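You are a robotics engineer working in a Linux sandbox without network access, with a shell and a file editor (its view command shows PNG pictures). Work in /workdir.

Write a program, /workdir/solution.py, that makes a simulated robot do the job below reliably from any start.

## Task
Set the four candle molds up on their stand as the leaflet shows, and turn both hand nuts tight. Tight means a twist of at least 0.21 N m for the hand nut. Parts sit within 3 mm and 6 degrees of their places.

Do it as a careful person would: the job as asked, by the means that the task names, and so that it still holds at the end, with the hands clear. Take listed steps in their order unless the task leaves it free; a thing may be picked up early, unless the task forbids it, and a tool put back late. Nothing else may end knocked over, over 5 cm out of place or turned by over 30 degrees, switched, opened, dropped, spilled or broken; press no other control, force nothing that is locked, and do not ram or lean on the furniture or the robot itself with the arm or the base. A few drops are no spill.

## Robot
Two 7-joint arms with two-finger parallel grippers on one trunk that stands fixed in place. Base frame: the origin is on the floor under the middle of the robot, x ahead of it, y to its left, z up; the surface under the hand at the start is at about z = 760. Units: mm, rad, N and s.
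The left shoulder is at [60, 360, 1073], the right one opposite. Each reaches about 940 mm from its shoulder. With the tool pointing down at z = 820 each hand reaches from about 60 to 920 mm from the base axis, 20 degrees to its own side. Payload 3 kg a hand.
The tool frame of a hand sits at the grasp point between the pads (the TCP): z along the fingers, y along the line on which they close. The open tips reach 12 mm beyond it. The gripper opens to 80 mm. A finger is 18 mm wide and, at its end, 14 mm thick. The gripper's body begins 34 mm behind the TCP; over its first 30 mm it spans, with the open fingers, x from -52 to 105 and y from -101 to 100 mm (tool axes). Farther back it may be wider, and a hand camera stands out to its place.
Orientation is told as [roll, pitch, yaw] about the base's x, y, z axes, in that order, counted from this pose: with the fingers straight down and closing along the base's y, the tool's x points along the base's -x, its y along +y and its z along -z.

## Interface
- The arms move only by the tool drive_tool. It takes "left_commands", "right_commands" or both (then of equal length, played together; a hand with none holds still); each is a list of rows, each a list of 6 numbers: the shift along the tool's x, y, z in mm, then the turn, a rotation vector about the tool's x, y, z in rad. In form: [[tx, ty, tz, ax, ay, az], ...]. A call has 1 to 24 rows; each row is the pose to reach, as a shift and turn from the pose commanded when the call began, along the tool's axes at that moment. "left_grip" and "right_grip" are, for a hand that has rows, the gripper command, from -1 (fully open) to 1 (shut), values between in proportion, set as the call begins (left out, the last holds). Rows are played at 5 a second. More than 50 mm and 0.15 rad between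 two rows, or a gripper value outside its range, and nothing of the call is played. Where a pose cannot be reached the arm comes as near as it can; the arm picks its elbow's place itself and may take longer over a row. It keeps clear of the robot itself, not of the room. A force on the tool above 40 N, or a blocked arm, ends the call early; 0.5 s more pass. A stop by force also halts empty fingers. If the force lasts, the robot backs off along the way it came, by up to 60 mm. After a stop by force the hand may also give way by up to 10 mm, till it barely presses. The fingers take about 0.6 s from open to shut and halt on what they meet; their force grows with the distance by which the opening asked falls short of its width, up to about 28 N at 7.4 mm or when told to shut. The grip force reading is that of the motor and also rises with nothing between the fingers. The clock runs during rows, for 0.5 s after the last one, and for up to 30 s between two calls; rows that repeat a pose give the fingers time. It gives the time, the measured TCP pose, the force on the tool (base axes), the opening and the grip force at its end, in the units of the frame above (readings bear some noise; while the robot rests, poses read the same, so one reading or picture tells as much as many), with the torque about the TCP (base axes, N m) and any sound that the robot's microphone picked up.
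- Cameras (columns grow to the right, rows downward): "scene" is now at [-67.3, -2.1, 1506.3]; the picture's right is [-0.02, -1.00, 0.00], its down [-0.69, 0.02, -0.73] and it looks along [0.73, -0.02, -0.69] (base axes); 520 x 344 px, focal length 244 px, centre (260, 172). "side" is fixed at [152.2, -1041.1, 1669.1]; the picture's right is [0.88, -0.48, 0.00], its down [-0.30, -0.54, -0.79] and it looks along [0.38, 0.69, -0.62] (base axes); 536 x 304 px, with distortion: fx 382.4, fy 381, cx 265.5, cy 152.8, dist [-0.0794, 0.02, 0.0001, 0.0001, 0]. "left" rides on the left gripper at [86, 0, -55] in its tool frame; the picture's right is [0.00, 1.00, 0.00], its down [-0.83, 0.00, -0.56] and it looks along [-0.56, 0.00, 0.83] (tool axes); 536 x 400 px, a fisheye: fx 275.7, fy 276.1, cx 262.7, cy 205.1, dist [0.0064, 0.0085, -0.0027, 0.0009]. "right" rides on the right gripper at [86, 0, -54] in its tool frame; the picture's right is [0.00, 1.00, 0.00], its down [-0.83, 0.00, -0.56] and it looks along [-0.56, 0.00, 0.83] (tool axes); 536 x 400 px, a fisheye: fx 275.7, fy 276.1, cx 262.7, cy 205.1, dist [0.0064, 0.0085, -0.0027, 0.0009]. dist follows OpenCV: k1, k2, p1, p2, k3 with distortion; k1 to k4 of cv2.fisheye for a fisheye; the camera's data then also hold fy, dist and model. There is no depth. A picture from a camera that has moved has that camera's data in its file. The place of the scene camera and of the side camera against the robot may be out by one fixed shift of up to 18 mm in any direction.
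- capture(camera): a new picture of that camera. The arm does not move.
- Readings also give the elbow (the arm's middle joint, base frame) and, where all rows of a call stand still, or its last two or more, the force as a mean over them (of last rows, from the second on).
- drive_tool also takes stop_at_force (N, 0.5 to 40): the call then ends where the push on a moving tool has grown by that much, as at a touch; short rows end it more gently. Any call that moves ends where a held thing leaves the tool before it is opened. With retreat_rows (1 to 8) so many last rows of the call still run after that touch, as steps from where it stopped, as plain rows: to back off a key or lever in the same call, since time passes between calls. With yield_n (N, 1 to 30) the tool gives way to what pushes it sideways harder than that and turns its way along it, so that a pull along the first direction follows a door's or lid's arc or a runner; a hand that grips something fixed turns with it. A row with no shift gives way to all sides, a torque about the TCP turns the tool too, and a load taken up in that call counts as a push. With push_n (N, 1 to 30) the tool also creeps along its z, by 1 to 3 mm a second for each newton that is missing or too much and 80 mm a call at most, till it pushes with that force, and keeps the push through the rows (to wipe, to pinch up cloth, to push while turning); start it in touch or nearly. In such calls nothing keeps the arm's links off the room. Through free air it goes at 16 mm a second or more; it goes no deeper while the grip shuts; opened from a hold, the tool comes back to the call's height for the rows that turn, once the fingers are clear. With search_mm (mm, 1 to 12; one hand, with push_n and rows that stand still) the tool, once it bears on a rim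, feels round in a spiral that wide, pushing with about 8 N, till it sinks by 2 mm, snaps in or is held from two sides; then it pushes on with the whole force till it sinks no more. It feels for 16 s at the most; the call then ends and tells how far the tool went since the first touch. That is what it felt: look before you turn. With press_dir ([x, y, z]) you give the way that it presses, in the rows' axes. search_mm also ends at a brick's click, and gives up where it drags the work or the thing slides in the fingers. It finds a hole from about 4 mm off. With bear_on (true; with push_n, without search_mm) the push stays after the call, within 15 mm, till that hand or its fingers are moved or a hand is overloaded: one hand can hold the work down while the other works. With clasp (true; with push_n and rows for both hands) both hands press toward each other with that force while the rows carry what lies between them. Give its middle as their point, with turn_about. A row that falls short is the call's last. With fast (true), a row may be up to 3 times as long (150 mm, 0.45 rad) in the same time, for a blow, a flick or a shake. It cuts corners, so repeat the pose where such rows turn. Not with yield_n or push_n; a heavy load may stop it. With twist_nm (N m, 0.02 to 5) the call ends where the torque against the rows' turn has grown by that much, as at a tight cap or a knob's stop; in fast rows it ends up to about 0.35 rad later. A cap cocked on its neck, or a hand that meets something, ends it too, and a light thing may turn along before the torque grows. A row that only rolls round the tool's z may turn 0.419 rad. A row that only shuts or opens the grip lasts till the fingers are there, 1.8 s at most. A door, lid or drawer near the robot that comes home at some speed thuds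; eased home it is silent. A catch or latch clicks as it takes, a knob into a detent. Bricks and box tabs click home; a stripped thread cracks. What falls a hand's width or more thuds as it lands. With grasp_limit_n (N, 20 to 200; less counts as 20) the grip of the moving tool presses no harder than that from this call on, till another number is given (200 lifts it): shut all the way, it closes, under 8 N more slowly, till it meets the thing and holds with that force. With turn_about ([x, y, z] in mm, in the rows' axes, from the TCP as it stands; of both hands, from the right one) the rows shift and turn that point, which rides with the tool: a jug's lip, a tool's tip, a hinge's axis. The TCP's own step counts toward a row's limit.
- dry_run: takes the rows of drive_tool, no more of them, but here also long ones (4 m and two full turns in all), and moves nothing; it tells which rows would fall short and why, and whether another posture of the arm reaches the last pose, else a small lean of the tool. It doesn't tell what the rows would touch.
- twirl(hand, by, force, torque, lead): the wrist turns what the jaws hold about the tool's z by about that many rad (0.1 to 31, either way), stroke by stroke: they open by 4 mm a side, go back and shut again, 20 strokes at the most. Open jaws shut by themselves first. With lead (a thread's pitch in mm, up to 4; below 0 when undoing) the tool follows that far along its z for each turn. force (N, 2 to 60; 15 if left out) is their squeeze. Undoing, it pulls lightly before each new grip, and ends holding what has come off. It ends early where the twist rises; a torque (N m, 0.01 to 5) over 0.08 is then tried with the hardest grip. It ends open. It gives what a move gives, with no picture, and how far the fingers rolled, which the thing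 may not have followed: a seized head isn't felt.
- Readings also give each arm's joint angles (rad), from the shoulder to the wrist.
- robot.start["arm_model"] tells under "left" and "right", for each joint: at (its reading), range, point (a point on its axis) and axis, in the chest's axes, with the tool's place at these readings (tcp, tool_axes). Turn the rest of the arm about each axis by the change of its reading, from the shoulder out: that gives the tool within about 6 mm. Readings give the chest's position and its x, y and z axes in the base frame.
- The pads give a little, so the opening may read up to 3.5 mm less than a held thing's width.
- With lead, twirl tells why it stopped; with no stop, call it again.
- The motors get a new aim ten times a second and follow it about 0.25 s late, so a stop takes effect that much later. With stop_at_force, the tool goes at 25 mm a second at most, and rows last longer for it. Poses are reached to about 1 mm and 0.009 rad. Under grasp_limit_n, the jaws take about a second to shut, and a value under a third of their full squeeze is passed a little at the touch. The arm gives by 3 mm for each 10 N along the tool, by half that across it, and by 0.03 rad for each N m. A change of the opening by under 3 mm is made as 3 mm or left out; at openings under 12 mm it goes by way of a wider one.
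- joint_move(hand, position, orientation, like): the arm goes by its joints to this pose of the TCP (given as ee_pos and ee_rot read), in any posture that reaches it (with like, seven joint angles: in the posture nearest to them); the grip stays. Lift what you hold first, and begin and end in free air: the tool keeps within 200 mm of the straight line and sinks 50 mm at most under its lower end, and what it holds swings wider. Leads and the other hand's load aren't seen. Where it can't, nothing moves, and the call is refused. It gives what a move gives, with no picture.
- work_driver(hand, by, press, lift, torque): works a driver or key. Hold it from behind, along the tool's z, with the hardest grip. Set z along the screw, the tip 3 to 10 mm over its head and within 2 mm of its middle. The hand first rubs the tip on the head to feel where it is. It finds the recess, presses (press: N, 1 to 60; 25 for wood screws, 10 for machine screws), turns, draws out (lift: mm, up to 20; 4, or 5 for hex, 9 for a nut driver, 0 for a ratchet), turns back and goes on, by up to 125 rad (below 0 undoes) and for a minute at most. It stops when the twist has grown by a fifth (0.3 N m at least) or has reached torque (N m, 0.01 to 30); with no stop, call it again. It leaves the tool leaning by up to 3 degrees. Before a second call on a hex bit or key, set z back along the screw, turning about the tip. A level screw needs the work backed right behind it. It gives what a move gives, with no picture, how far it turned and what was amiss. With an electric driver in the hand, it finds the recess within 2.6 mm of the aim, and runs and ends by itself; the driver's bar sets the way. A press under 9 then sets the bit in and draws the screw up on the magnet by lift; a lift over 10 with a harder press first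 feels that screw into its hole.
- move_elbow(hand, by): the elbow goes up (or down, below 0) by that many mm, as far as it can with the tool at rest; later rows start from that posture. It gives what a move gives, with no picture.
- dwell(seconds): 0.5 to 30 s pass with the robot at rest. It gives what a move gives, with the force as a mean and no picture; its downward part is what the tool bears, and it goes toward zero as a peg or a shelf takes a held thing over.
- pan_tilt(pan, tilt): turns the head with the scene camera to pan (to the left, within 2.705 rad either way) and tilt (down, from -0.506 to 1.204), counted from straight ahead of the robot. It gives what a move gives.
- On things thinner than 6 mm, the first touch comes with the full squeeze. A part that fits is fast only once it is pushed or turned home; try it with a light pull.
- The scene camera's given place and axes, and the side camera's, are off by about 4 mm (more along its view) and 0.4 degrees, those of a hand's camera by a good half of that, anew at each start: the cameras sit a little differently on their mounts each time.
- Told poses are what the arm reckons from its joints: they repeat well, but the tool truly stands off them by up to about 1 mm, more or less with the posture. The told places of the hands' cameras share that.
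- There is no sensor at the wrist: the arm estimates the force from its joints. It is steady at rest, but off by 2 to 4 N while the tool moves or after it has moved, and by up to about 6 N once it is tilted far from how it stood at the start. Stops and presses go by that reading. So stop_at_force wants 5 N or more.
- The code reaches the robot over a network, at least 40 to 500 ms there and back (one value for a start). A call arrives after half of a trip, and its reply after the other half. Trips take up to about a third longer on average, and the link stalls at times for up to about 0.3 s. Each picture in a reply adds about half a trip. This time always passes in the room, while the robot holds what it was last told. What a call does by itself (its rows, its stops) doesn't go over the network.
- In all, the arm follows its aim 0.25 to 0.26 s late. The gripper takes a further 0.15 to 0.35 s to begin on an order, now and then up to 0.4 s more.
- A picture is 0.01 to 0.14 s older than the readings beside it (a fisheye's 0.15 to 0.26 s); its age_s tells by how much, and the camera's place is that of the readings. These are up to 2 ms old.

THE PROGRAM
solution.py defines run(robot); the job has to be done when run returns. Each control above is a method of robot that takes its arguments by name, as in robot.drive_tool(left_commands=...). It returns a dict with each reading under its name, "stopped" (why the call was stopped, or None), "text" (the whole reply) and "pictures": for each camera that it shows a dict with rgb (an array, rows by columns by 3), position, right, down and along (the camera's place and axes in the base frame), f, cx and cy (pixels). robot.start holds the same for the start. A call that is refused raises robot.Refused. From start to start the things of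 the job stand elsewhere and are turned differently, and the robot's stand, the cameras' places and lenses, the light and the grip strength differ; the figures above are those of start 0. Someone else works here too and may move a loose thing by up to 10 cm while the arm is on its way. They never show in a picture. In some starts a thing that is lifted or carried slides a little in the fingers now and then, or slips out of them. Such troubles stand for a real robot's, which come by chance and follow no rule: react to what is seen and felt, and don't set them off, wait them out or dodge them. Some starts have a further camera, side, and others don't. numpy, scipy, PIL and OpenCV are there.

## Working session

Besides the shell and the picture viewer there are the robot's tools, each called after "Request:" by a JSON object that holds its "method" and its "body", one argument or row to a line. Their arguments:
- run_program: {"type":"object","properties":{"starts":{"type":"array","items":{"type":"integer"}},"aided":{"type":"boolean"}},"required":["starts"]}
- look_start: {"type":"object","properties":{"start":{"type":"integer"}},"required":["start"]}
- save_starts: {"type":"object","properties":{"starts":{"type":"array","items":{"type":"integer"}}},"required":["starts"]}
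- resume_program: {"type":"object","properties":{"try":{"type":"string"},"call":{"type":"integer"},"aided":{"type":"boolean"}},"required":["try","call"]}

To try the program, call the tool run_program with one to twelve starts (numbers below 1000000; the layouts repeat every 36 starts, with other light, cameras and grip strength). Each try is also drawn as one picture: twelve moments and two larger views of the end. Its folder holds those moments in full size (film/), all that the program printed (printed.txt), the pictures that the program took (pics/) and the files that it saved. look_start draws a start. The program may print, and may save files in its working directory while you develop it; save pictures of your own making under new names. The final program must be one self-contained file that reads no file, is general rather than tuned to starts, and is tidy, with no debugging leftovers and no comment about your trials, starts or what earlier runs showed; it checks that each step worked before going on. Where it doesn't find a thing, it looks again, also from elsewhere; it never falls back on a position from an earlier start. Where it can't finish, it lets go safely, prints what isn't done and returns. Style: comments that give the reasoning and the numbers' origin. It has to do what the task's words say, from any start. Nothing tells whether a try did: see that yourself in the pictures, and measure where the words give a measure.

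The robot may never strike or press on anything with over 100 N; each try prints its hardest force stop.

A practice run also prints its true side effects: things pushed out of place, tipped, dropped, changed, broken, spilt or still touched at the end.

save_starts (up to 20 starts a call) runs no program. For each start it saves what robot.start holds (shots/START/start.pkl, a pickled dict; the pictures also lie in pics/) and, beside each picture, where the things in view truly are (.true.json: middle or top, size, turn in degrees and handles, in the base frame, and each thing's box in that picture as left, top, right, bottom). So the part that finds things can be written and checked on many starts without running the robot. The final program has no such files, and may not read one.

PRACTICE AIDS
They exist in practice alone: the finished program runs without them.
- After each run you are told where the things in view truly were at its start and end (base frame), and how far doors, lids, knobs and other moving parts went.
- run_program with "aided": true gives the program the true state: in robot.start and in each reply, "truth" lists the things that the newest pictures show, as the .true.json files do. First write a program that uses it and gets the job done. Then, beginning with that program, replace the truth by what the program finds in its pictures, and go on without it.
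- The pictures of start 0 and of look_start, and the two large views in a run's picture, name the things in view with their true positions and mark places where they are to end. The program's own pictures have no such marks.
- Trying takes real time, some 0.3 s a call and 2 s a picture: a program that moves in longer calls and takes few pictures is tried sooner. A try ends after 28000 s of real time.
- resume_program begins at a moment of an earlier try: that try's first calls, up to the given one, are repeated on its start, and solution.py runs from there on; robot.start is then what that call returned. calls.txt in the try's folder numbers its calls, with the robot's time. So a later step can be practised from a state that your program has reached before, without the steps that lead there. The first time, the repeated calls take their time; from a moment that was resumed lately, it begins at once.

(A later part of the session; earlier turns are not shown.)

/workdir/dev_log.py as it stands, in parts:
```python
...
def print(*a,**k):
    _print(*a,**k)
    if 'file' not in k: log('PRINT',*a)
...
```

Request:
{"method": "run_program", "body": {
  "starts": [370,377,382,383,385,386,388,389,391,392,393,394]
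}}

```text
start 370: the program ran to its end; ended at 1284 s after 541 calls; force stops 0; side effects: none; picture: runs/043_start370/film.png
truly, at the start (base frame, mm): mold plug middle [718.0, 19.0, 784.0], turned -102.0 degrees; wick pin middle [860.0, -423.0, 837.0], turned -90.0 degrees; mold tube middle [693.0, 144.0, 812.0], turned -58.0 degrees; mold plug middle [720.0, 80.0, 784.0], turned -90.0 degrees; wick pin middle [858.0, -478.0, 837.0], turned -90.0 degrees; mold tube middle [779.0, 64.0, 812.0], turned -70.0 degrees; mold plug middle [581.0, 32.0, 784.0], turned -120.0 degrees; wick pin middle [812.0, -423.0, 837.0], turned -90.0 degrees; mold tube middle [784.0, -10.0, 812.0], turned -139.0 degrees; mold plug middle [650.0, 9.0, 784.0], turned -19.0 degrees; wick pin middle [811.0, -478.0, 837.0], turned -90.0 degrees; mold tube middle [826.0, 149.0, 812.0], turned 51.0 degrees; clamp bar middle [670.0, -210.0, 789.0], turned -90.0 degrees; hand nut middle [588.0, -416.0, 780.0], turned -100.0 degrees; hand nut middle [669.0, -561.0, 780.0], turned -41.0 degrees; blue project board middle [740.0, -210.0, 780.0], turned -90.0 degrees
truly, at the end (base frame, mm): mold plug middle [800.0, -306.0, 804.0], turned 107.0 degrees; wick pin middle [799.0, -113.0, 857.0], turned -109.0 degrees; mold tube middle [799.0, -306.0, 846.0], turned -8.0 degrees; mold plug middle [800.0, -115.0, 805.0], turned 59.0 degrees; wick pin middle [798.0, -306.0, 857.0], turned -173.0 degrees; mold tube middle [802.0, -178.0, 846.0], turned -59.0 degrees; mold plug middle [802.0, -178.0, 804.0], turned -179.0 degrees; wick pin middle [800.0, -177.0, 857.0], turned -83.0 degrees; mold tube middle [801.0, -243.0, 846.0], turned 11.0 degrees; mold plug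 middle [801.0, -243.0, 804.0], turned -9.0 degrees; wick pin middle [801.0, -245.0, 857.0], turned -75.0 degrees; mold tube middle [801.0, -114.0, 846.0], turned 176.0 degrees; clamp bar middle [800.0, -211.0, 891.0], turned -90.0 degrees; hand nut middle [800.0, -71.0, 905.0], turned 33.0 degrees; hand nut middle [800.0, -351.0, 904.0], turned -147.0 degrees; teal t-shirt middle [691.0, 439.0, 791.0], its own corners (two of the hem, then the upper outer ends) [[659.0, 428.0, 769.0], [685.0, 422.0, 761.0], [749.0, 353.0, 761.0], [664.0, 539.0, 762.0]], the middle of its top edge [734.0, 456.0, 762.0], 21% lying open
truly, parts that move: top right desk drawer slides from 0 (shut) to 297 (open) mm: 0 at the start, 0 to 0 on the way, 0 at the end
Looking again: the left arm did not get to its goal: stopped in row 23 (left hand): the held thing left the tool; the commanded pose is now the measured one
Done.

start 377: the program ran to its end; ended at 1375 s after 548 calls; force stops 0; side effects: none; picture: runs/043_start377/film.png
truly, at the start (base frame, mm): mold plug middle [774.0, 164.0, 784.0], turned -64.0 degrees; wick pin middle [860.0, -273.0, 837.0], turned -90.0 degrees; mold tube middle [865.0, 155.0, 812.0], turned -90.0 degrees; mold plug middle [704.0, 223.0, 784.0], turned 98.0 degrees; wick pin middle [858.0, -328.0, 837.0], turned -90.0 degrees; mold tube middle [869.0, 217.0, 812.0], turned 48.0 degrees; mold plug middle [847.0, 316.0, 780.0], turned 137.0 degrees; wick pin middle [812.0, -273.0, 837.0], turned -90.0 degrees; mold tube middle [775.0, 297.0, 812.0], turned 54.0 degrees; mold plug middle [661.0, 160.0, 784.0], turned -61.0 degrees; wick pin middle [811.0, -328.0, 837.0], turned -90.0 degrees; mold tube middle [694.0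, 290.0, 812.0], turned 66.0 degrees; clamp bar middle [670.0, -60.0, 789.0], turned -90.0 degrees; hand nut middle [610.0, -110.0, 780.0], turned -103.0 degrees; hand nut middle [685.0, -435.0, 774.0], turned 60.0 degrees
truly, at the end (base frame, mm): mold plug middle [800.0, -28.0, 804.0], turned -56.0 degrees; wick pin middle [799.0, 37.0, 857.0], turned -31.0 degrees; mold tube middle [798.0, -156.0, 846.0], turned 117.0 degrees; mold plug middle [802.0, 37.0, 804.0], turned 29.0 degrees; wick pin middle [800.0, -94.0, 857.0], turned -80.0 degrees; mold tube middle [801.0, -28.0, 846.0], turned 118.0 degrees; mold plug middle [800.0, -92.0, 804.0], turned 31.0 degrees; wick pin middle [798.0, -158.0, 857.0], turned -72.0 degrees; mold tube middle [802.0, 37.0, 846.0], turned -4.0 degrees; mold plug middle [798.0, -156.0, 804.0], turned -132.0 degrees; wick pin middle [799.0, -30.0, 857.0], turned -12.0 degrees; mold tube middle [801.0, -92.0, 846.0], turned 45.0 degrees; clamp bar middle [799.0, -59.0, 891.0], turned -91.0 degrees; hand nut middle [798.0, -200.0, 904.0], turned 150.0 degrees; hand nut middle [801.0, 80.0, 904.0], turned -138.0 degrees; teal t-shirt middle [691.0, 589.0, 791.0], its own corners (two of the hem, then the upper outer ends) [[659.0, 578.0, 769.0], [685.0, 571.0, 761.0], [749.0, 503.0, 761.0], [664.0, 689.0, 762.0]], the middle of its top edge [735.0, 606.0, 762.0], 21% lying open
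truly, parts that move: top right desk drawer slides from 0 (shut) to 297 (open) mm: 0 at the start, 0 to 0 on the way, 0 at the end
Done.

start 382: the program ran to its end; ended at 1617 s after 655 calls; force stops 0; side effects: none; picture: runs/043_start382/film.png
truly, at the start (base frame, mm): mold plug middle [753.0, 41.0, 784.0], turned 94.0 degrees; wick pin middle [860.0, -373.0, 837.0], turned -90.0 degrees; mold tube middle [747.0, 192.0, 812.0], turned 127.0 degrees; mold plug middle [719.0, 113.0, 784.0], turned 0.0 degrees; wick pin middle [858.0, -428.0, 837.0], turned -90.0 degrees; mold tube middle [818.0, 136.0, 812.0], turned -2.0 degrees; mold plug middle [595.0, 67.0, 784.0], turned -72.0 degrees; wick pin middle [812.0, -373.0, 837.0], turned -90.0 degrees; mold tube middle [846.0, 201.0, 812.0], turned 26.0 degrees; mold plug middle [601.0, -111.0, 784.0], turned -70.0 degrees; wick pin middle [811.0, -428.0, 837.0], turned -90.0 degrees; mold tube middle [860.0, 66.0, 812.0], turned 99.0 degrees; clamp bar middle [670.0, -160.0, 789.0], turned -90.0 degrees; hand nut middle [583.0, -329.0, 780.0], turned 140.0 degrees; hand nut middle [643.0, -517.0, 780.0], turned -109.0 degrees; teal t-shirt middle [691.0, 489.0, 791.0], its own corners (two of the hem, then the upper outer ends) [[659.0, 478.0, 769.0], [685.0, 472.0, 761.0], [749.0, 403.0, 761.0], [664.0, 589.0, 762.0]], the middle of its top edge [734.0, 506.0, 762.0], 21% lying open
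truly, at the end (base frame, mm): mold plug middle [799.0, -63.0, 804.0], turned 172.0 degrees; wick pin middle [800.0, -65.0, 857.0], turned -92.0 degrees; mold tube middle [800.0, -190.0, 846.0], turned 107.0 degrees; mold plug middle [799.0, -128.0, 804.0], turned -80.0 degrees; wick pin middle [797.0, -127.0, 857.0], turned -104.0 degrees; mold tube middle [799.0, -127.0, 846.0], turned -21.0 degrees; mold plug middle [800.0, -255.0, 804.0], turned -15.0 degrees; wick pin middle [801.0, -191.0, 857.0], turned -67.0 degrees; mold tube middle [799.0, -256.0, 846.0], turned -134.0 degrees; mold plug middle [799.0, -191.0, 804.0], turned -31.0 degrees; wick pin middle [798.0, -256.0, 857.0], turned -86.0 degrees; mold tube middle [799.0, -62.0, 846.0], turned 29.0 degrees; clamp bar middle [799.0, -159.0, 891.0], turned 90.0 degrees; hand nut middle [797.0, -20.0, 904.0], turned -72.0 degrees; hand nut middle [799.0, -300.0, 904.0], turned -119.0 degrees; teal t-shirt middle [691.0, 489.0, 791.0], its own corners (two of the hem, then the upper outer ends) [[659.0, 478.0, 769.0], [685.0, 472.0, 761.0], [749.0, 403.0, 761.0], [664.0, 589.0, 762.0]], the middle of its top edge [734.0, 506.0, 762.0], 21% lying open
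truly, parts that move: top right desk drawer slides from 0 (shut) to 297 (open) mm: 0 at the start, 0 to 0 on the way, 0 at the end
Looking again: a plug is not where it was seen
Looking again: the left arm did not get to its goal: stopped in row 4 (left hand): the held thing left the tool; the commanded pose is now the measured one
Looking again: the bar is not in the fingers (opening 23.2)
Done.

start 383: the program ran to its end; ended at 1724 s after 576 calls; force stops 0; side effects: none; picture: runs/043_start383/film.png
truly, at the start (base frame, mm): mold plug middle [830.0, 202.0, 784.0], turned -84.0 degrees; wick pin middle [860.0, -373.0, 837.0], turned -90.0 degrees; mold tube middle [865.0, 55.0, 812.0], turned -90.0 degrees; mold plug middle [720.0, 130.0, 784.0], turned -90.0 degrees; wick pin middle [858.0, -428.0, 837.0], turned -90.0 degrees; mold tube middle [865.0, 130.0, 812.0], turned -90.0 degrees; mold plug middle [601.0, 195.0, 784.0], turned -134.0 degrees; wick pin middle [812.0, -373.0, 837.0], turned -90.0 degrees; mold tube middle [805.0, 136.0, 812.0], turned -29.0 degrees; mold plug middle [565.0, 28.0, 780.0], turned -127.0 degrees; wick pin middle [811.0, -428.0, 837.0], turned -90.0 degrees; mold tube middle [695.0, 198.0, 812.0], turned -55.0 degrees; clamp bar middle [670.0, -160.0, 789.0], turned -90.0 degrees; hand nut middle [614.0, -421.0, 780.0], turned 118.0 degrees; hand nut middle [659.0, -517.0, 780.0], turned 42.0 degrees; teal t-shirt middle [691.0, 489.0, 791.0], its own corners (two of the hem, then the upper outer ends) [[659.0, 478.0, 769.0], [685.0, 471.0, 761.0], [749.0, 403.0, 761.0], [664.0, 589.0, 762.0]], the middle of its top edge [735.0, 506.0, 762.0], 21% lying open
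truly, at the end (base frame, mm): mold plug middle [801.0, -61.0, 804.0], turned 23.0 degrees; wick pin middle [801.0, -64.0, 857.0], turned -92.0 degrees; mold tube middle [801.0, -61.0, 846.0], turned 7.0 degrees; mold plug middle [792.0, -254.0, 804.0], turned 158.0 degrees; wick pin middle [798.0, -128.0, 857.0], turned -98.0 degrees; mold tube middle [792.0, -253.0, 846.0], turned 116.0 degrees; mold plug middle [798.0, -125.0, 804.0], turned 123.0 degrees; wick pin middle [795.0, -187.0, 857.0], turned -70.0 degrees; mold tube middle [798.0, -125.0, 846.0], turned -52.0 degrees; mold plug middle [795.0, -189.0, 804.0], turned 104.0 degrees; wick pin middle [792.0, -251.0, 857.0], turned -63.0 degrees; mold tube middle [794.0, -189.0, 846.0], turned -88.0 degrees; clamp bar middle [796.0, -157.0, 891.0], turned -93.0 degrees; hand nut middle [789.0, -298.0, 904.0], turned 101.0 degrees; hand nut middle [803.0, -18.0, 904.0], turned -130.0 degrees; teal t-shirt middle [691.0, 489.0, 791.0], its own corners (two of the hem, then the upper outer ends) [[659.0, 478.0, 769.0], [685.0, 471.0, 761.0], [749.0, 403.0, 761.0], [664.0, 589.0, 762.0]], the middle of its top edge [735.0, 506.0, 762.0], 21% lying open
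truly, parts that move: top right desk drawer slides from 0 (shut) to 297 (open) mm: 0 at the start, 0 to 0 on the way, 0 at the end
Done.

start 385: the program ran to its end; ended at 2209 s after 1022 calls; force stops 0; side effects: none; picture: runs/043_start385/film.png
truly, at the start (base frame, mm): mold plug middle [720.0, 155.0, 784.0], turned -90.0 degrees; wick pin middle [860.0, -273.0, 837.0], turned -90.0 degrees; mold tube middle [877.0, 218.0, 812.0], turned 79.0 degrees; mold plug middle [720.0, 230.0, 784.0], turned -90.0 degrees; wick pin middle [858.0, -328.0, 837.0], turned -90.0 degrees; mold tube middle [783.0, 194.0, 812.0], turned -24.0 degrees; mold plug middle [650.0, 193.0, 784.0], turned -105.0 degrees; wick pin middle [812.0, -273.0, 837.0], turned -90.0 degrees; mold tube middle [707.0, 303.0, 812.0], turned 67.0 degrees; mold plug middle [565.0, 230.0, 780.0], turned 172.0 degrees; wick pin middle [811.0, -328.0, 837.0], turned -90.0 degrees; mold tube middle [800.0, 266.0, 812.0], turned -175.0 degrees; clamp bar middle [670.0, -60.0, 789.0], turned -90.0 degrees; hand nut middle [733.0, -255.0, 780.0], turned -47.0 degrees; hand nut middle [703.0, -383.0, 780.0], turned 72.0 degrees; blue project board middle [740.0, -60.0, 780.0], turned -90.0 degrees
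truly, at the end (base frame, mm): mold plug middle [800.0, -92.0, 804.0], turned -145.0 degrees; wick pin middle [626.0, 196.0, 837.0], turned 158.0 degrees; mold tube middle [801.0, 35.0, 832.0], turned -31.0 degrees; mold plug middle [800.0, -155.0, 804.0], turned 175.0 degrees; wick pin middle [802.0, -28.0, 857.0], turned -61.0 degrees; mold tube middle [627.0, 194.0, 826.0], turned -6.0 degrees; mold plug middle [627.0, 194.0, 784.0], turned 72.0 degrees; wick pin middle [798.0, -154.0, 857.0], turned -71.0 degrees; mold tube middle [801.0, -93.0, 846.0], turned 49.0 degrees; mold plug middle [800.0, -28.0, 804.0], turned -5.0 degrees; wick pin middle [803.0, -92.0, 857.0], turned -110.0 degrees; mold tube middle [801.0, -29.0, 847.0], turned 133.0 degrees; clamp bar middle [670.0, -60.0, 789.0], turned -90.0 degrees; hand nut middle [733.0, -255.0, 780.0], turned -47.0 degrees; hand nut middle [703.0, -383.0, 780.0], turned 72.0 degrees; teal t-shirt middle [691.0, 589.0, 791.0], its own corners (two of the hem, then the upper outer ends) [[659.0, 578.0, 769.0], [685.0, 571.0, 761.0], [749.0, 503.0, 761.0], [664.0, 689.0, 762.0]], the middle of its top edge [735.0, 606.0, 762.0], 21% lying open
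Trying again: the tube does not go into its place
Looking again: the tube met something on its way over the pin
Looking again: the tube is not seen in its place
Looking again: no tube was found that a hand can take to the stand
Looking again: no tube was found that a hand can take to the stand
Looking again: no tube was found that a hand can take to the stand
Looking again: no tube was found that a hand can take to the stand
Looking again: no tube was found that a hand can take to the stand
Looking again: no tube was found that a hand can take to the stand
Looking again: no tube was found that a hand can take to the stand
Looking again: no tube was found that a hand can take to the stand
Not done: 2 tube(s) not in place, 1 bar(s) not in place, 2 nut(s) not in place, the nuts not tight, 4 pin(s) not seen within 3 mm

start 386: the program ran to its end; ended at 1339 s after 542 calls; force stops 0; side effects: none; picture: runs/043_start386/film.png
truly, at the start (base frame, mm): mold plug middle [714.0, 121.0, 784.0], turned 96.0 degrees; wick pin middle [860.0, -373.0, 837.0], turned -90.0 degrees; mold tube middle [714.0, 187.0, 812.0], turned -149.0 degrees; mold plug middle [872.0, 120.0, 784.0], turned 41.0 degrees; wick pin middle [858.0, -428.0, 837.0], turned -90.0 degrees; mold tube middle [870.0, 181.0, 812.0], turned -7.0 degrees; mold plug middle [610.0, 182.0, 784.0], turned 49.0 degrees; wick pin middle [812.0, -373.0, 837.0], turned -90.0 degrees; mold tube middle [880.0, 40.0, 812.0], turned 11.0 degrees; mold plug middle [590.0, -45.0, 784.0], turned -107.0 degrees; wick pin middle [811.0, -428.0, 837.0], turned -90.0 degrees; mold tube middle [799.0, 194.0, 812.0], turned -47.0 degrees; clamp bar middle [670.0, -160.0, 789.0], turned -90.0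 degrees; hand nut middle [624.0, -369.0, 780.0], turned -114.0 degrees; hand nut middle [712.0, -469.0, 780.0], turned -23.0 degrees; blue project board middle [740.0, -160.0, 780.0], turned -90.0 degrees
truly, at the end (base frame, mm): mold plug middle [801.0, -255.0, 804.0], turned -4.0 degrees; wick pin middle [798.0, -66.0, 857.0], turned -88.0 degrees; mold tube middle [799.0, -192.0, 846.0], turned -179.0 degrees; mold plug middle [799.0, -64.0, 804.0], turned 71.0 degrees; wick pin middle [798.0, -129.0, 857.0], turned -99.0 degrees; mold tube middle [799.0, -127.0, 846.0], turned 53.0 degrees; mold plug middle [799.0, -127.0, 804.0], turned -50.0 degrees; wick pin middle [800.0, -194.0, 857.0], turned -67.0 degrees; mold tube middle [799.0, -64.0, 846.0], turned 102.0 degrees; mold plug middle [799.0, -192.0, 804.0], turned -86.0 degrees; wick pin middle [799.0, -256.0, 857.0], turned -62.0 degrees; mold tube middle [802.0, -255.0, 846.0], turned -105.0 degrees; clamp bar middle [799.0, -161.0, 891.0], turned -90.0 degrees; hand nut middle [800.0, -300.0, 904.0], turned -120.0 degrees; hand nut middle [797.0, -20.0, 904.0], turned 153.0 degrees; teal t-shirt middle [691.0, 489.0, 791.0], its own corners (two of the hem, then the upper outer ends) [[659.0, 478.0, 769.0], [685.0, 472.0, 761.0], [749.0, 403.0, 761.0], [664.0, 589.0, 762.0]], the middle of its top edge [734.0, 506.0, 762.0], 21% lying open
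Done.

start 388: the program ran to its end; ended at 1558 s after 552 calls; force stops 0; side effects: none; picture: runs/043_start388/film.png
truly, at the start (base frame, mm): mold plug middle [730.0, 204.0, 784.0], turned 156.0 degrees; wick pin middle [860.0, -373.0, 837.0], turned -90.0 degrees; mold tube middle [741.0, 72.0, 812.0], turned 112.0 degrees; mold plug middle [720.0, 130.0, 784.0], turned -90.0 degrees; wick pin middle [858.0, -428.0, 837.0], turned -90.0 degrees; mold tube middle [857.0, 120.0, 812.0], turned -36.0 degrees; mold plug middle [586.0, -95.0, 784.0], turned -169.0 degrees; wick pin middle [812.0, -373.0, 837.0], turned -90.0 degrees; mold tube middle [862.0, 193.0, 812.0], turned 157.0 degrees; mold plug middle [592.0, 36.0, 784.0], turned -38.0 degrees; wick pin middle [811.0, -428.0, 837.0], turned -90.0 degrees; mold tube middle [833.0, 56.0, 812.0], turned 93.0 degrees; clamp bar middle [670.0, -160.0, 789.0], turned -90.0 degrees; hand nut middle [731.0, -358.0, 780.0], turned 118.0 degrees; hand nut middle [684.0, -535.0, 774.0], turned -171.0 degrees; teal t-shirt middle [691.0, 489.0, 791.0], its own corners (two of the hem, then the upper outer ends) [[659.0, 478.0, 769.0], [685.0, 472.0, 761.0], [749.0, 403.0, 761.0], [664.0, 589.0, 762.0]], the middle of its top edge [734.0, 506.0, 762.0], 21% lying open
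truly, at the end (base frame, mm): mold plug middle [803.0, -62.0, 804.0], turned 175.0 degrees; wick pin middle [803.0, -65.0, 857.0], turned -90.0 degrees; mold tube middle [797.0, -255.0, 846.0], turned -140.0 degrees; mold plug middle [798.0, -255.0, 804.0], turned -131.0 degrees; wick pin middle [801.0, -129.0, 857.0], turned -101.0 degrees; mold tube middle [798.0, -191.0, 846.0], turned 23.0 degrees; mold plug middle [801.0, -127.0, 804.0], turned -149.0 degrees; wick pin middle [800.0, -193.0, 857.0], turned -71.0 degrees; mold tube middle [801.0, -127.0, 846.0], turned -154.0 degrees; mold plug middle [799.0, -191.0, 804.0], turned -59.0 degrees; wick pin middle [796.0, -256.0, 857.0], turned -60.0 degrees; mold tube middle [803.0, -62.0, 846.0], turned 102.0 degrees; clamp bar middle [800.0, -159.0, 891.0], turned -91.0 degrees; hand nut middle [796.0, -299.0, 904.0], turned 103.0 degrees; hand nut middle [803.0, -19.0, 904.0], turned -28.0 degrees; teal t-shirt middle [691.0, 489.0, 791.0], its own corners (two of the hem, then the upper outer ends) [[659.0, 478.0, 769.0], [685.0, 472.0, 761.0], [749.0, 403.0, 761.0], [664.0, 589.0, 762.0]], the middle of its top edge [734.0, 506.0, 762.0], 21% lying open
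truly, parts that move: top right desk drawer slides from 0 (shut) to 297 (open) mm: 0 at the start, 0 to 0 on the way, 0 at the end
Done.

start 389: the program ran to its end; ended at 1735 s after 662 calls; force stops 0; side effects: none; picture: runs/043_start389/film.png
truly, at the start (base frame, mm): mold plug middle [742.0, 213.0, 781.0], turned 10.0 degrees; wick pin middle [860.0, -373.0, 837.0], turned -90.0 degrees; mold tube middle [865.0, 55.0, 812.0], turned -90.0 degrees; mold plug middle [720.0, 130.0, 784.0], turned -90.0 degrees; wick pin middle [858.0, -428.0, 837.0], turned -90.0 degrees; mold tube middle [839.0, 185.0, 812.0], turned -72.0 degrees; mold plug middle [578.0, 85.0, 784.0], turned -172.0 degrees; wick pin middle [812.0, -373.0, 837.0], turned -90.0 degrees; mold tube middle [782.0, 41.0, 812.0], turned -177.0 degrees; mold plug middle [642.0, 189.0, 784.0], turned 161.0 degrees; wick pin middle [811.0, -428.0, 837.0], turned -90.0 degrees; mold tube middle [795.0, 130.0, 812.0], turned -90.0 degrees; clamp bar middle [670.0, -160.0, 789.0], turned -90.0 degrees; hand nut middle [708.0, -399.0, 780.0], turned 125.0 degrees; hand nut middle [666.0, -502.0, 780.0], turned -33.0 degrees; blue project board middle [740.0, -160.0, 780.0], turned -90.0 degrees
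truly, at the end (base frame, mm): mold plug middle [804.0, -63.0, 804.0], turned -60.0 degrees; wick pin middle [803.0, -65.0, 857.0], turned -90.0 degrees; mold tube middle [804.0, -62.0, 846.0], turned -35.0 degrees; mold plug middle [800.0, -254.0, 804.0], turned -131.0 degrees; wick pin middle [802.0, -125.0, 857.0], turned -100.0 degrees; mold tube middle [802.0, -190.0, 846.0], turned 4.0 degrees; mold plug middle [801.0, -190.0, 804.0], turned 155.0 degrees; wick pin middle [799.0, -191.0, 857.0], turned -74.0 degrees; mold tube middle [800.0, -255.0, 846.0], turned -78.0 degrees; mold plug middle [803.0, -127.0, 804.0], turned 50.0 degrees; wick pin middle [799.0, -256.0, 857.0], turned -55.0 degrees; mold tube middle [803.0, -128.0, 846.0], turned -108.0 degrees; clamp bar middle [801.0, -158.0, 891.0], turned -91.0 degrees; hand nut middle [804.0, -19.0, 904.0], turned -74.0 degrees; hand nut middle [798.0, -299.0, 904.0], turned -29.0 degrees; teal t-shirt middle [691.0, 489.0, 791.0], its own corners (two of the hem, then the upper outer ends) [[659.0, 478.0, 769.0], [685.0, 472.0, 761.0], [749.0, 403.0, 761.0], [664.0, 589.0, 762.0]], the middle of its top edge [734.0, 506.0, 762.0], 21% lying open
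truly, parts that move: top right desk drawer slides from 0 (shut) to 297 (open) mm: 0 at the start, 0 to 0 on the way, 0 at the end
Looking again: the right arm did not get to its goal: stopped in row 5 (right hand): the held thing left the tool; the commanded pose is now the measured one
Looking again: the left arm did not get to its goal: stopped in row 14 (left hand): the held thing left the tool; the commanded pose is now the measured one
Looking again: the left arm did not get to its goal: stopped in row 5 (left hand): the held thing left the tool; the commanded pose is now the measured one
Done.

start 391: the program ran to its end; ended at 1349 s after 541 calls; force stops 0; side effects: none; picture: runs/043_start391/film.png
truly, at the start (base frame, mm): mold plug middle [743.0, 35.0, 784.0], turned 85.0 degrees; wick pin middle [860.0, -373.0, 837.0], turned -90.0 degrees; mold tube middle [761.0, 191.0, 812.0], turned 152.0 degrees; mold plug middle [710.0, 93.0, 784.0], turned 9.0 degrees; wick pin middle [858.0, -428.0, 837.0], turned -90.0 degrees; mold tube middle [776.0, 120.0, 812.0], turned -170.0 degrees; mold plug middle [565.0, -35.0, 781.0], turned -22.0 degrees; wick pin middle [812.0, -373.0, 837.0], turned -90.0 degrees; mold tube middle [866.0, 107.0, 812.0], turned -19.0 degrees; mold plug middle [588.0, 201.0, 784.0], turned 60.0 degrees; wick pin middle [811.0, -428.0, 837.0], turned -90.0 degrees; mold tube middle [837.0, 184.0, 812.0], turned 2.0 degrees; clamp bar middle [670.0, -160.0, 789.0], turned -90.0 degrees; hand nut middle [605.0, -427.0, 780.0], turned 49.0 degrees; hand nut middle [694.0, -488.0, 780.0], turned -60.0 degrees; teal t-shirt middle [691.0, 489.0, 791.0], its own corners (two of the hem, then the upper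 outer ends) [[659.0, 478.0, 769.0], [685.0, 471.0, 761.0], [749.0, 403.0, 761.0], [664.0, 589.0, 762.0]], the middle of its top edge [735.0, 506.0, 762.0], 21% lying open
truly, at the end (base frame, mm): mold plug middle [799.0, -126.0, 804.0], turned 44.0 degrees; wick pin middle [800.0, -64.0, 857.0], turned -92.0 degrees; mold tube middle [797.0, -190.0, 846.0], turned 122.0 degrees; mold plug middle [797.0, -190.0, 804.0], turned -80.0 degrees; wick pin middle [797.0, -127.0, 857.0], turned -104.0 degrees; mold tube middle [799.0, -126.0, 846.0], turned 169.0 degrees; mold plug middle [800.0, -62.0, 804.0], turned -159.0 degrees; wick pin middle [795.0, -191.0, 857.0], turned -75.0 degrees; mold tube middle [800.0, -62.0, 846.0], turned 100.0 degrees; mold plug middle [795.0, -254.0, 804.0], turned -22.0 degrees; wick pin middle [797.0, -253.0, 857.0], turned -58.0 degrees; mold tube middle [796.0, -254.0, 846.0], turned -140.0 degrees; clamp bar middle [797.0, -157.0, 891.0], turned -91.0 degrees; hand nut middle [794.0, -298.0, 904.0], turned 56.0 degrees; hand nut middle [800.0, -18.0, 904.0], turned 107.0 degrees; teal t-shirt middle [691.0, 489.0, 791.0], its own corners (two of the hem, then the upper outer ends) [[659.0, 478.0, 769.0], [685.0, 471.0, 761.0], [749.0, 403.0, 761.0], [664.0, 589.0, 762.0]], the middle of its top edge [735.0, 506.0, 762.0], 21% lying open
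Done.

start 392: the program ran to its end; ended at 1433 s after 515 calls; force stops 0; side effects: none; picture: runs/043_start392/film.png
truly, at the start (base frame, mm): mold plug middle [720.0, 105.0, 784.0], turned -90.0 degrees; wick pin middle [860.0, -323.0, 837.0], turned -90.0 degrees; mold tube middle [824.0, 99.0, 812.0], turned 71.0 degrees; mold plug middle [703.0, 168.0, 784.0], turned 116.0 degrees; wick pin middle [858.0, -378.0, 837.0], turned -90.0 degrees; mold tube middle [865.0, 180.0, 812.0], turned -90.0 degrees; mold plug middle [581.0, 150.0, 784.0], turned 50.0 degrees; wick pin middle [812.0, -323.0, 837.0], turned -90.0 degrees; mold tube middle [878.0, 245.0, 812.0], turned -6.0 degrees; mold plug middle [601.0, -39.0, 784.0], turned -64.0 degrees; wick pin middle [811.0, -378.0, 837.0], turned -90.0 degrees; mold tube middle [786.0, 225.0, 812.0], turned -46.0 degrees; clamp bar middle [670.0, -110.0, 789.0], turned -90.0 degrees; hand nut middle [600.0, -325.0, 780.0], turned 97.0 degrees; hand nut middle [705.0, -486.0, 773.0], turned -147.0 degrees; blue project board middle [740.0, -110.0, 780.0], turned -90.0 degrees
truly, at the end (base frame, mm): mold plug middle [801.0, -77.0, 804.0], turned -131.0 degrees; wick pin middle [799.0, -13.0, 857.0], turned -48.0 degrees; mold tube middle [800.0, -206.0, 846.0], turned -149.0 degrees; mold plug middle [801.0, -14.0, 804.0], turned 136.0 degrees; wick pin middle [800.0, -79.0, 857.0], turned -52.0 degrees; mold tube middle [800.0, -15.0, 846.0], turned -130.0 degrees; mold plug middle [800.0, -142.0, 804.0], turned 19.0 degrees; wick pin middle [798.0, -207.0, 857.0], turned -73.0 degrees; mold tube middle [801.0, -77.0, 846.0], turned -47.0 degrees; mold plug middle [800.0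, -206.0, 804.0], turned -15.0 degrees; wick pin middle [798.0, -141.0, 857.0], turned -55.0 degrees; mold tube middle [800.0, -142.0, 846.0], turned -47.0 degrees; clamp bar middle [800.0, -111.0, 891.0], turned -91.0 degrees; hand nut middle [798.0, -250.0, 904.0], turned 99.0 degrees; hand nut middle [801.0, 30.0, 904.0], turned -153.0 degrees; teal t-shirt middle [691.0, 539.0, 791.0], its own corners (two of the hem, then the upper outer ends) [[659.0, 528.0, 769.0], [685.0, 522.0, 761.0], [749.0, 453.0, 761.0], [664.0, 639.0, 762.0]], the middle of its top edge [734.0, 556.0, 762.0], 21% lying open
Done.

start 393: the program ran to its end; ended at 1665 s after 599 calls; force stops 0; side effects: none; picture: runs/043_start393/film.png
truly, at the start (base frame, mm): mold plug middle [875.0, 54.0, 784.0], turned 101.0 degrees; wick pin middle [860.0, -373.0, 837.0], turned -90.0 degrees; mold tube middle [880.0, 203.0, 812.0], turned 23.0 degrees; mold plug middle [737.0, 192.0, 784.0], turned 132.0 degrees; wick pin middle [858.0, -428.0, 837.0], turned -90.0 degrees; mold tube middle [865.0, 130.0, 812.0], turned -90.0 degrees; mold plug middle [650.0, 140.0, 784.0], turned 140.0 degrees; wick pin middle [812.0, -373.0, 837.0], turned -90.0 degrees; mold tube middle [782.0, 63.0, 812.0], turned -59.0 degrees; mold plug middle [593.0, -16.0, 784.0], turned 4.0 degrees; wick pin middle [811.0, -428.0, 837.0], turned -90.0 degrees; mold tube middle [795.0, 130.0, 812.0], turned -90.0 degrees; clamp bar middle [670.0, -160.0, 789.0], turned -90.0 degrees; hand nut middle [639.0, -406.0, 780.0], turned 177.0 degrees; hand nut middle [700.0, -445.0, 780.0], turned -90.0 degrees; blue project board middle [740.0, -160.0, 780.0], turned -90.0 degrees
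truly, at the end (base frame, mm): mold plug middle [801.0, -63.0, 804.0], turned 160.0 degrees; wick pin middle [799.0, -64.0, 857.0], turned -91.0 degrees; mold tube middle [801.0, -63.0, 846.0], turned 82.0 degrees; mold plug middle [798.0, -255.0, 804.0], turned 60.0 degrees; wick pin middle [798.0, -125.0, 857.0], turned -106.0 degrees; mold tube middle [800.0, -126.0, 846.0], turned -12.0 degrees; mold plug middle [799.0, -191.0, 804.0], turned 108.0 degrees; wick pin middle [798.0, -193.0, 857.0], turned -71.0 degrees; mold tube middle [798.0, -191.0, 846.0], turned 49.0 degrees; mold plug middle [800.0, -127.0, 804.0], turned 32.0 degrees; wick pin middle [796.0, -255.0, 857.0], turned -63.0 degrees; mold tube middle [798.0, -254.0, 846.0], turned 148.0 degrees; clamp bar middle [798.0, -158.0, 891.0], turned -91.0 degrees; hand nut middle [801.0, -19.0, 904.0], turned -29.0 degrees; hand nut middle [796.0, -299.0, 904.0], turned -79.0 degrees; teal t-shirt middle [691.0, 489.0, 791.0], its own corners (two of the hem, then the upper outer ends) [[659.0, 478.0, 769.0], [685.0, 471.0, 761.0], [749.0, 403.0, 761.0], [664.0, 589.0, 762.0]], the middle of its top edge [735.0, 506.0, 762.0], 21% lying open
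Looking again: the left arm did not get to its goal: stopped in row 24 (left hand): the held thing left the tool; the commanded pose is now the measured one
Done.

start 394: the program ran to its end; ended at 1508 s after 552 calls; force stops 0; side effects: none; picture: runs/043_start394/film.png
truly, at the start (base frame, mm): mold plug middle [715.0, 193.0, 784.0], turned 175.0 degrees; wick pin middle [860.0, -323.0, 837.0], turned -90.0 degrees; mold tube middle [750.0, 248.0, 812.0], turned 179.0 degrees; mold plug middle [865.0, 163.0, 784.0], turned -53.0 degrees; wick pin middle [858.0, -378.0, 837.0], turned -90.0 degrees; mold tube middle [789.0, 112.0, 812.0], turned -137.0 degrees; mold plug middle [597.0, 112.0, 784.0], turned 135.0 degrees; wick pin middle [812.0, -323.0, 837.0], turned -90.0 degrees; mold tube middle [824.0, 243.0, 812.0], turned 62.0 degrees; mold plug middle [619.0, 249.0, 784.0], turned -93.0 degrees; wick pin middle [811.0, -378.0, 837.0], turned -90.0 degrees; mold tube middle [795.0, 180.0, 812.0], turned -90.0 degrees; clamp bar middle [670.0, -110.0, 789.0], turned -90.0 degrees; hand nut middle [764.0, -326.0, 780.0], turned 105.0 degrees; hand nut middle [688.0, -484.0, 775.0], turned -149.0 degrees; teal t-shirt middle [691.0, 539.0, 791.0], its own corners (two of the hem, then the upper outer ends) [[659.0, 528.0, 769.0], [685.0, 521.0, 761.0], [749.0, 453.0, 761.0], [664.0, 639.0, 762.0]], the middle of its top edge [735.0, 556.0, 762.0], 21% lying open
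truly, at the end (base frame, mm): mold plug middle [802.0, -82.0, 804.0], turned -114.0 degrees; wick pin middle [800.0, -18.0, 857.0], turned -50.0 degrees; mold tube middle [802.0, -19.0, 846.0], turned -1.0 degrees; mold plug middle [801.0, -19.0, 804.0], turned -53.0 degrees; wick pin middle [803.0, -84.0, 857.0], turned -60.0 degrees; mold tube middle [804.0, -210.0, 846.0], turned -9.0 degrees; mold plug middle [803.0, -146.0, 804.0], turned 105.0 degrees; wick pin middle [803.0, -208.0, 857.0], turned -86.0 degrees; mold tube middle [803.0, -146.0, 846.0], turned -7.0 degrees; mold plug middle [803.0, -211.0, 804.0], turned -173.0 degrees; wick pin middle [804.0, -147.0, 857.0], turned -56.0 degrees; mold tube middle [803.0, -81.0, 846.0], turned -140.0 degrees; clamp bar middle [802.0, -115.0, 891.0], turned -90.0 degrees; hand nut middle [800.0, 26.0, 904.0], turned -152.0 degrees; hand nut middle [803.0, -254.0, 904.0], turned 6.0 degrees; teal t-shirt middle [691.0, 539.0, 791.0], its own corners (two of the hem, then the upper outer ends) [[659.0, 528.0, 769.0], [685.0, 521.0, 761.0], [749.0, 453.0, 761.0], [664.0, 639.0, 762.0]], the middle of its top edge [735.0, 556.0, 762.0], 21% lying open
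truly, parts that move: top right desk drawer slides from 0 (shut) to 297 (open) mm: 0 at the start, 0 to 0 on the way, 0 at the end
Done.
```

```bash
cd /workdir && cat > t51.py <<'E'
import numpy as np
# end truth as reported: plugs, pins, tubes, bar, nuts (x, y)
D={
370:([800,-306,800,-115,802,-178,801,-243],[799,-113,798,-306,800,-177,801,-245],[799,-306,802,-178,801,-243,801,-114],[800,-211],[800,-71,800,-351]),
377:([800,-28,802,37,800,-92,798,-156],[799,37,800,-94,798,-158,799,-30],[798,-156,801,-28,802,37,801,-92],[799,-59],[798,-200,801,80]),
382:([799,-63,799,-128,800,-255,799,-191],[800,-65,797,-127,801,-191,798,-256],[800,-190,799,-127,799,-256,799,-62],[799,-159],[797,-20,799,-300]),
383:([801,-61,792,-254,798,-125,795,-189],[801,-64,798,-128,795,-187,792,-251],[801,-61,792,-253,798,-125,794,-189],[796,-157],[789,-298,803,-18]),
386:([801,-255,799,-64,799,-127,799,-192],[798,-66,798,-129,800,-194,799,-256],[799,-192,799,-127,799,-64,802,-255],[799,-161],[800,-300,797,-20]),
388:([803,-62,798,-255,801,-127,799,-191],[803,-65,801,-129,800,-193,796,-256],[797,-255,798,-191,801,-127,803,-62],[800,-159],[796,-299,803,-19]),
389:([804,-63,800,-254,801,-190,803,-127],[803,-65,802,-125,799,-191,799,-256],[804,-62,802,-190,800,-255,803,-128],[801,-158],[804,-19,798,-299]),
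391:([799,-126,797,-190,800,-62,795,-254],[800,-64,797,-127,795,-191,797,-253],[797,-190,799,-126,800,-62,796,-254],[797,-157],[794,-298,800,-18]),
392:([801,-77,801,-14,800,-142,800,-206],[799,-13,800,-79,798,-207,798,-141],[800,-206,800,-15,801,-77,800,-142],[800,-111],[798,-250,801,30]),
393:([801,-63,798,-255,799,-191,800,-127],[799,-64,798,-125,798,-193,796,-255],[801,-63,800,-126,798,-191,798,-254],[798,-158],[801,-19,796,-299]),
394:([802,-82,801,-19,803,-146,803,-211],[800,-18,803,-84,803,-208,804,-147],[802,-19,804,-210,803,-146,803,-81],[802,-115],[800,26,803,-254])}
R=[-96,-32,32,96]
def show(D):
  for s,d in D.items():
    P=[np.array(sorted(np.reshape(a,(-1,2)).tolist(),key=lambda p:p[1]),float) for a in d]
    A=np.vstack([P[0],P[2]]); t=np.array(R*2,float); c=A.mean(0); u=(A-c).T@t; u/=np.linalg.norm(u)
    line=lambda c,u:' '.join('%s %.1f'%(n,np.linalg.norm(p-(c+np.outer(y,u)),axis=1).max()) for n,p,y in zip(('plug','pin','tube','bar','nut'),P,(R,R,R,[0],[-140,140])))
    c2=P[4].mean(0); u2=P[4][1]-P[4][0]; u2/=np.linalg.norm(u2)
    print(s,line(c,u),'| by nuts:',line(c2,u2))
if __name__=='__main__': show(D)
E
python3 t51.py; ls runs/043_start385/pics | grep png | tr '\n' ' ' | cut -c1-3000
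```

```text
370 plug 1.5 pin 2.7 tube 1.2 bar 1.0 nut 1.7 | by nuts: plug 2.2 pin 2.2 tube 2.2 bar 0.0 nut 0.0
377 plug 0.9 pin 3.1 tube 1.4 bar 1.5 nut 1.9 | by nuts: plug 1.8 pin 2.2 tube 1.8 bar 1.1 nut 0.0
382 plug 1.0 pin 2.3 tube 1.2 bar 0.2 nut 2.1 | by nuts: plug 2.0 pin 2.9 tube 2.7 bar 1.4 nut 0.0
383 plug 1.0 pin 2.8 tube 0.9 bar 0.4 nut 1.3 | by nuts: plug 1.1 pin 3.0 tube 1.2 bar 1.0 nut 0.2
386 plug 1.1 pin 2.5 tube 1.3 bar 1.6 nut 1.4 | by nuts: plug 1.8 pin 2.3 tube 2.7 bar 1.1 nut 0.0
388 plug 0.9 pin 2.5 tube 1.1 bar 0.2 nut 1.2 | by nuts: plug 1.5 pin 2.4 tube 1.5 bar 0.5 nut 0.0
389 plug 0.8 pin 2.6 tube 1.4 bar 1.3 nut 1.2 | by nuts: plug 1.4 pin 2.0 tube 2.0 bar 1.0 nut 0.0
391 plug 0.6 pin 2.3 tube 0.5 bar 1.3 nut 1.3 | by nuts: plug 1.3 pin 2.3 tube 1.3 bar 1.0 nut 0.0
392 plug 1.0 pin 2.4 tube 1.4 bar 1.2 nut 1.8 | by nuts: plug 1.5 pin 1.8 tube 1.5 bar 1.1 nut 0.0
393 plug 0.3 pin 2.6 tube 0.9 bar 1.6 nut 1.1 | by nuts: plug 1.2 pin 2.3 tube 1.6 bar 1.1 nut 0.0
394 plug 1.0 pin 2.3 tube 1.4 bar 1.0 nut 1.2 | by nuts: plug 1.2 pin 2.7 tube 2.1 bar 1.1 nut 0.0
000_left.png 000_right.png 000_scene.png 000_side.png 006_right.png 010_right.png 012_right.png 015_right.png 017_right.png 019_right.png 022_right.png 027_left.png 029_left.png 032_left.png 034_left.png 039_left.png 042_left.png 046_left.png 051_left.png 054_left.png 056_left.png 061_left.png 064_left.png 071_left.png 072_left.png 077_left.png 079_left.png 082_left.png 088_left.png 090_left.png 097_left.png 098_left.png 1001_right.png 1003_right.png 1005_right.png 1007_right.png 1009_right.png 1011_right.png 1015_left.png 1017_left.png 1019_left.png 1021_left.png 1024_left.png 1026_left.png 1029_left.png 1033_left.png 1035_left.png 1037_left.png 103_right.png 1041_left.png 1043_left.png 1047_left.png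 1052_right.png 1054_right.png 1056_right.png 105_right.png 1060_right.png 1062_right.png 1065_right.png 1070_left.png 1072_left.png 1075_left.png 1080_right.png 1082_right.png 1085_right.png 108_right.png 112_right.png 115_right.png 119_right.png 120_right.png 124_right.png 126_right.png 128_right.png 133_right.png 135_right.png 139_right.png 140_right.png 144_right.png 146_right.png 148_right.png 153_right.png 155_right.png 159_right.png 163_right.png 165_right.png 167_right.png 171_right.png 174_right.png 178_right.png 181_right.png 183_right.png 186_right.png 190_right.png 192_right.png 197_right.png 200_right.png 202_right.png 204_right.png 209_right.png 211_right.png 215_right.png 220_left.png 222_left.png 224_left.png 228_left.png 233_left.png 240_left.png 243_left.png 246_left.png 248_left.png 253_left.png 258_left.png 265_left.png 269_left.png 277_left.png 281_left.png 288_left.png 293_left.png 300_left.png 304_left.png 312_left.png 316_left.png 323_left.png 328_left.png 335_left.png 339_left.png 347_left.png 349_left.png 362_right.png 365_right.png 367_right.png 369_right.png 371_right.png 373_right.png 375_right.png 380_left.png 382_left.png 384_left.png 386_left.png 389_left.png 392_left.png 395_left.png 399_left.png 401_left.png 404_left.png 409_left.png 411_left.png 413_left.png 417_right.png 419_right.png 422_right.png 428_left.png 430_left.png 432_left.png 436_left.png 440_left.png 447_left.png 451_left.png 453_left.png 455_left.png 460_left.png 464_left.png 468_left.png 475_right.png 478_right.png 480_right.png 482_right.png 484_right.png 486_right.png 488_right.png 492_left.png 494_left.png 496_left.png 499_left.png 502_left.png 504_left.png 507_left.png 511_left.png 513_left.png 517_left.png 521_left.png 523_left.png 526_left.png 531_right.png 533_right.png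 536_right.png 541_right.png 543_right.png 546_right.png 550_right.png 553_right.png 555_right.png 557_right.png 559_right.png 561_right.png 564_right.png 568_left.png 570_left.png 572_left.png 574_left.png 577_left.png 579_left.png 582_left.png 587_left.png 589_left.png 591_left.png 595_left.png 597_left.png 600_left.png 605_right.png 607_right.png 611_right.png 616_left.png 618_left.png 621_left.png 626_right.png 629_right.png 631_right.png 633_right.png 635_right.png 637_right
```

View /workdir/runs/043_start385/film.png

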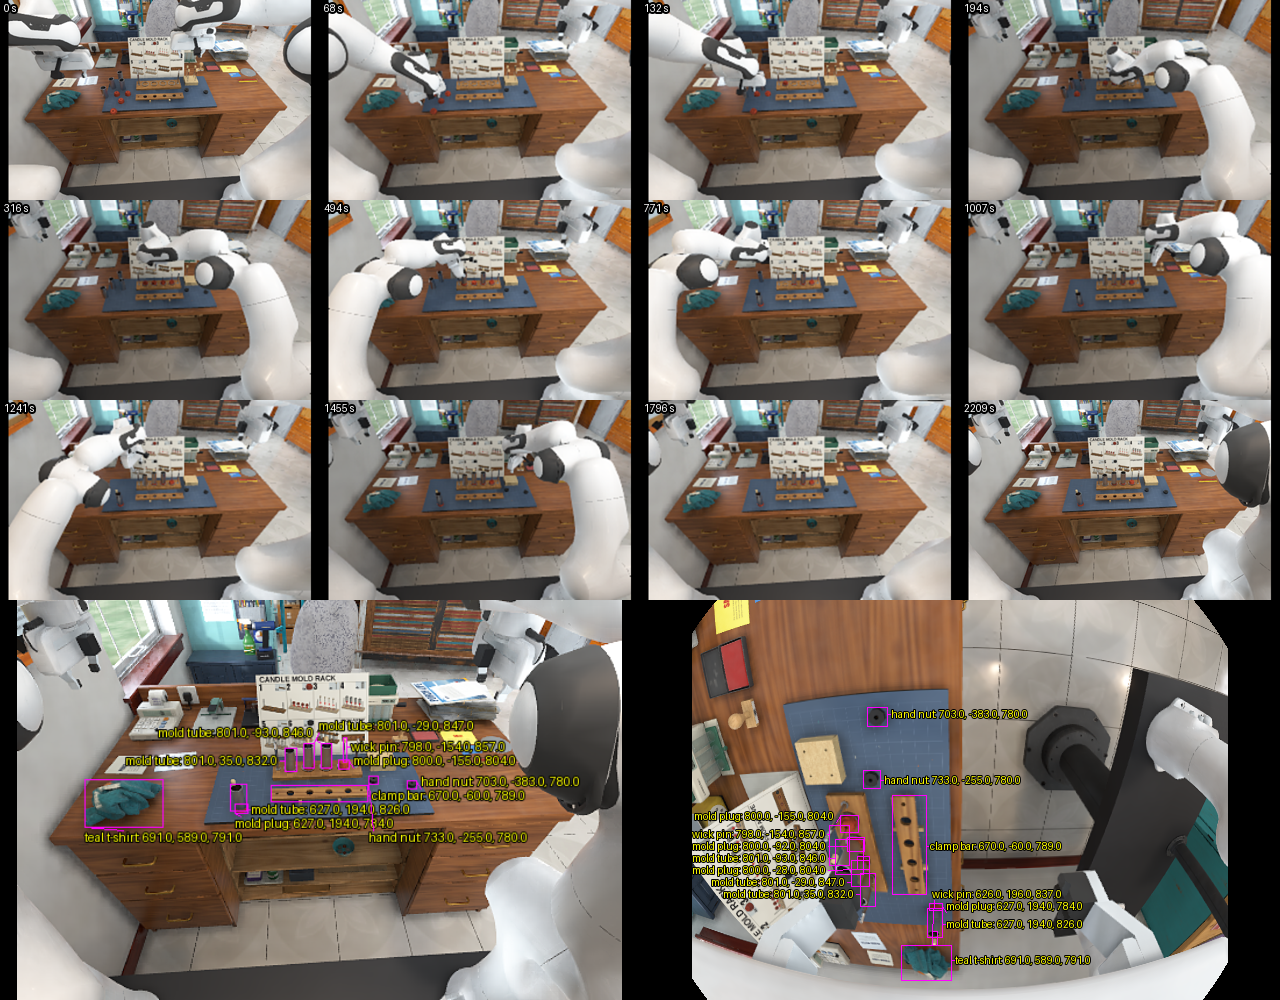

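```bash
cd /workdir && python3 - <<'E'
from PIL import Image,ImageDraw
ns=[243,246,248,253,258,265,269,277,281,288,293,339]
W=Image.new('RGB',(536*4,400*3))
for i,n in enumerate(ns):
    im=Image.open('runs/043_start385/pics/%03d_left.png'%n).convert('RGB'); ImageDraw.Draw(im).text((250,5),str(n),fill='yellow'); W.paste(im,(i%4*536,i//4*400))
W.save('o.png')
E
sed -n 225,275p runs/043_start385/calls.txt | tr '\n' ';'
```

```text
225 424.6 s drive_tool;226 426.3 s drive_tool;227 427.3 s drive_tool;228 428.5 s drive_tool;229 430.7 s drive_tool;230 430.8 s capture;231 432.8 s drive_tool;232 438.2 s drive_tool;233 439.0 s drive_tool;234 439.1 s capture;235 440.8 s drive_tool;236 442.3 s drive_tool;237 443.9 s drive_tool;238 444.9 s drive_tool;239 446.2 s drive_tool;240 448.4 s drive_tool;241 448.5 s capture;242 450.4 s drive_tool;243 455.8 s drive_tool;244 456.6 s drive_tool;245 456.7 s capture;246 458.6 s drive_tool;247 460.1 s drive_tool;248 461.7 s drive_tool;249 462.7 s drive_tool;250 463.9 s drive_tool;251 466.1 s drive_tool;252 466.2 s capture;253 468.2 s drive_tool;254 473.6 s drive_tool;255 474.4 s drive_tool;256 474.5 s capture;257 476.1 s drive_tool;258 477.5 s drive_tool;259 479.1 s drive_tool;260 480.1 s drive_tool;261 481.4 s drive_tool;262 483.6 s drive_tool;263 483.7 s capture;264 485.6 s drive_tool;265 491.1 s drive_tool;266 491.9 s drive_tool;267 491.9 s capture;268 493.7 s drive_tool;269 495.1 s drive_tool;270 496.7 s drive_tool;271 497.7 s drive_tool;272 498.9 s drive_tool;273 501.1 s drive_tool;274 501.2 s capture;275 503.2 s drive_tool;
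```

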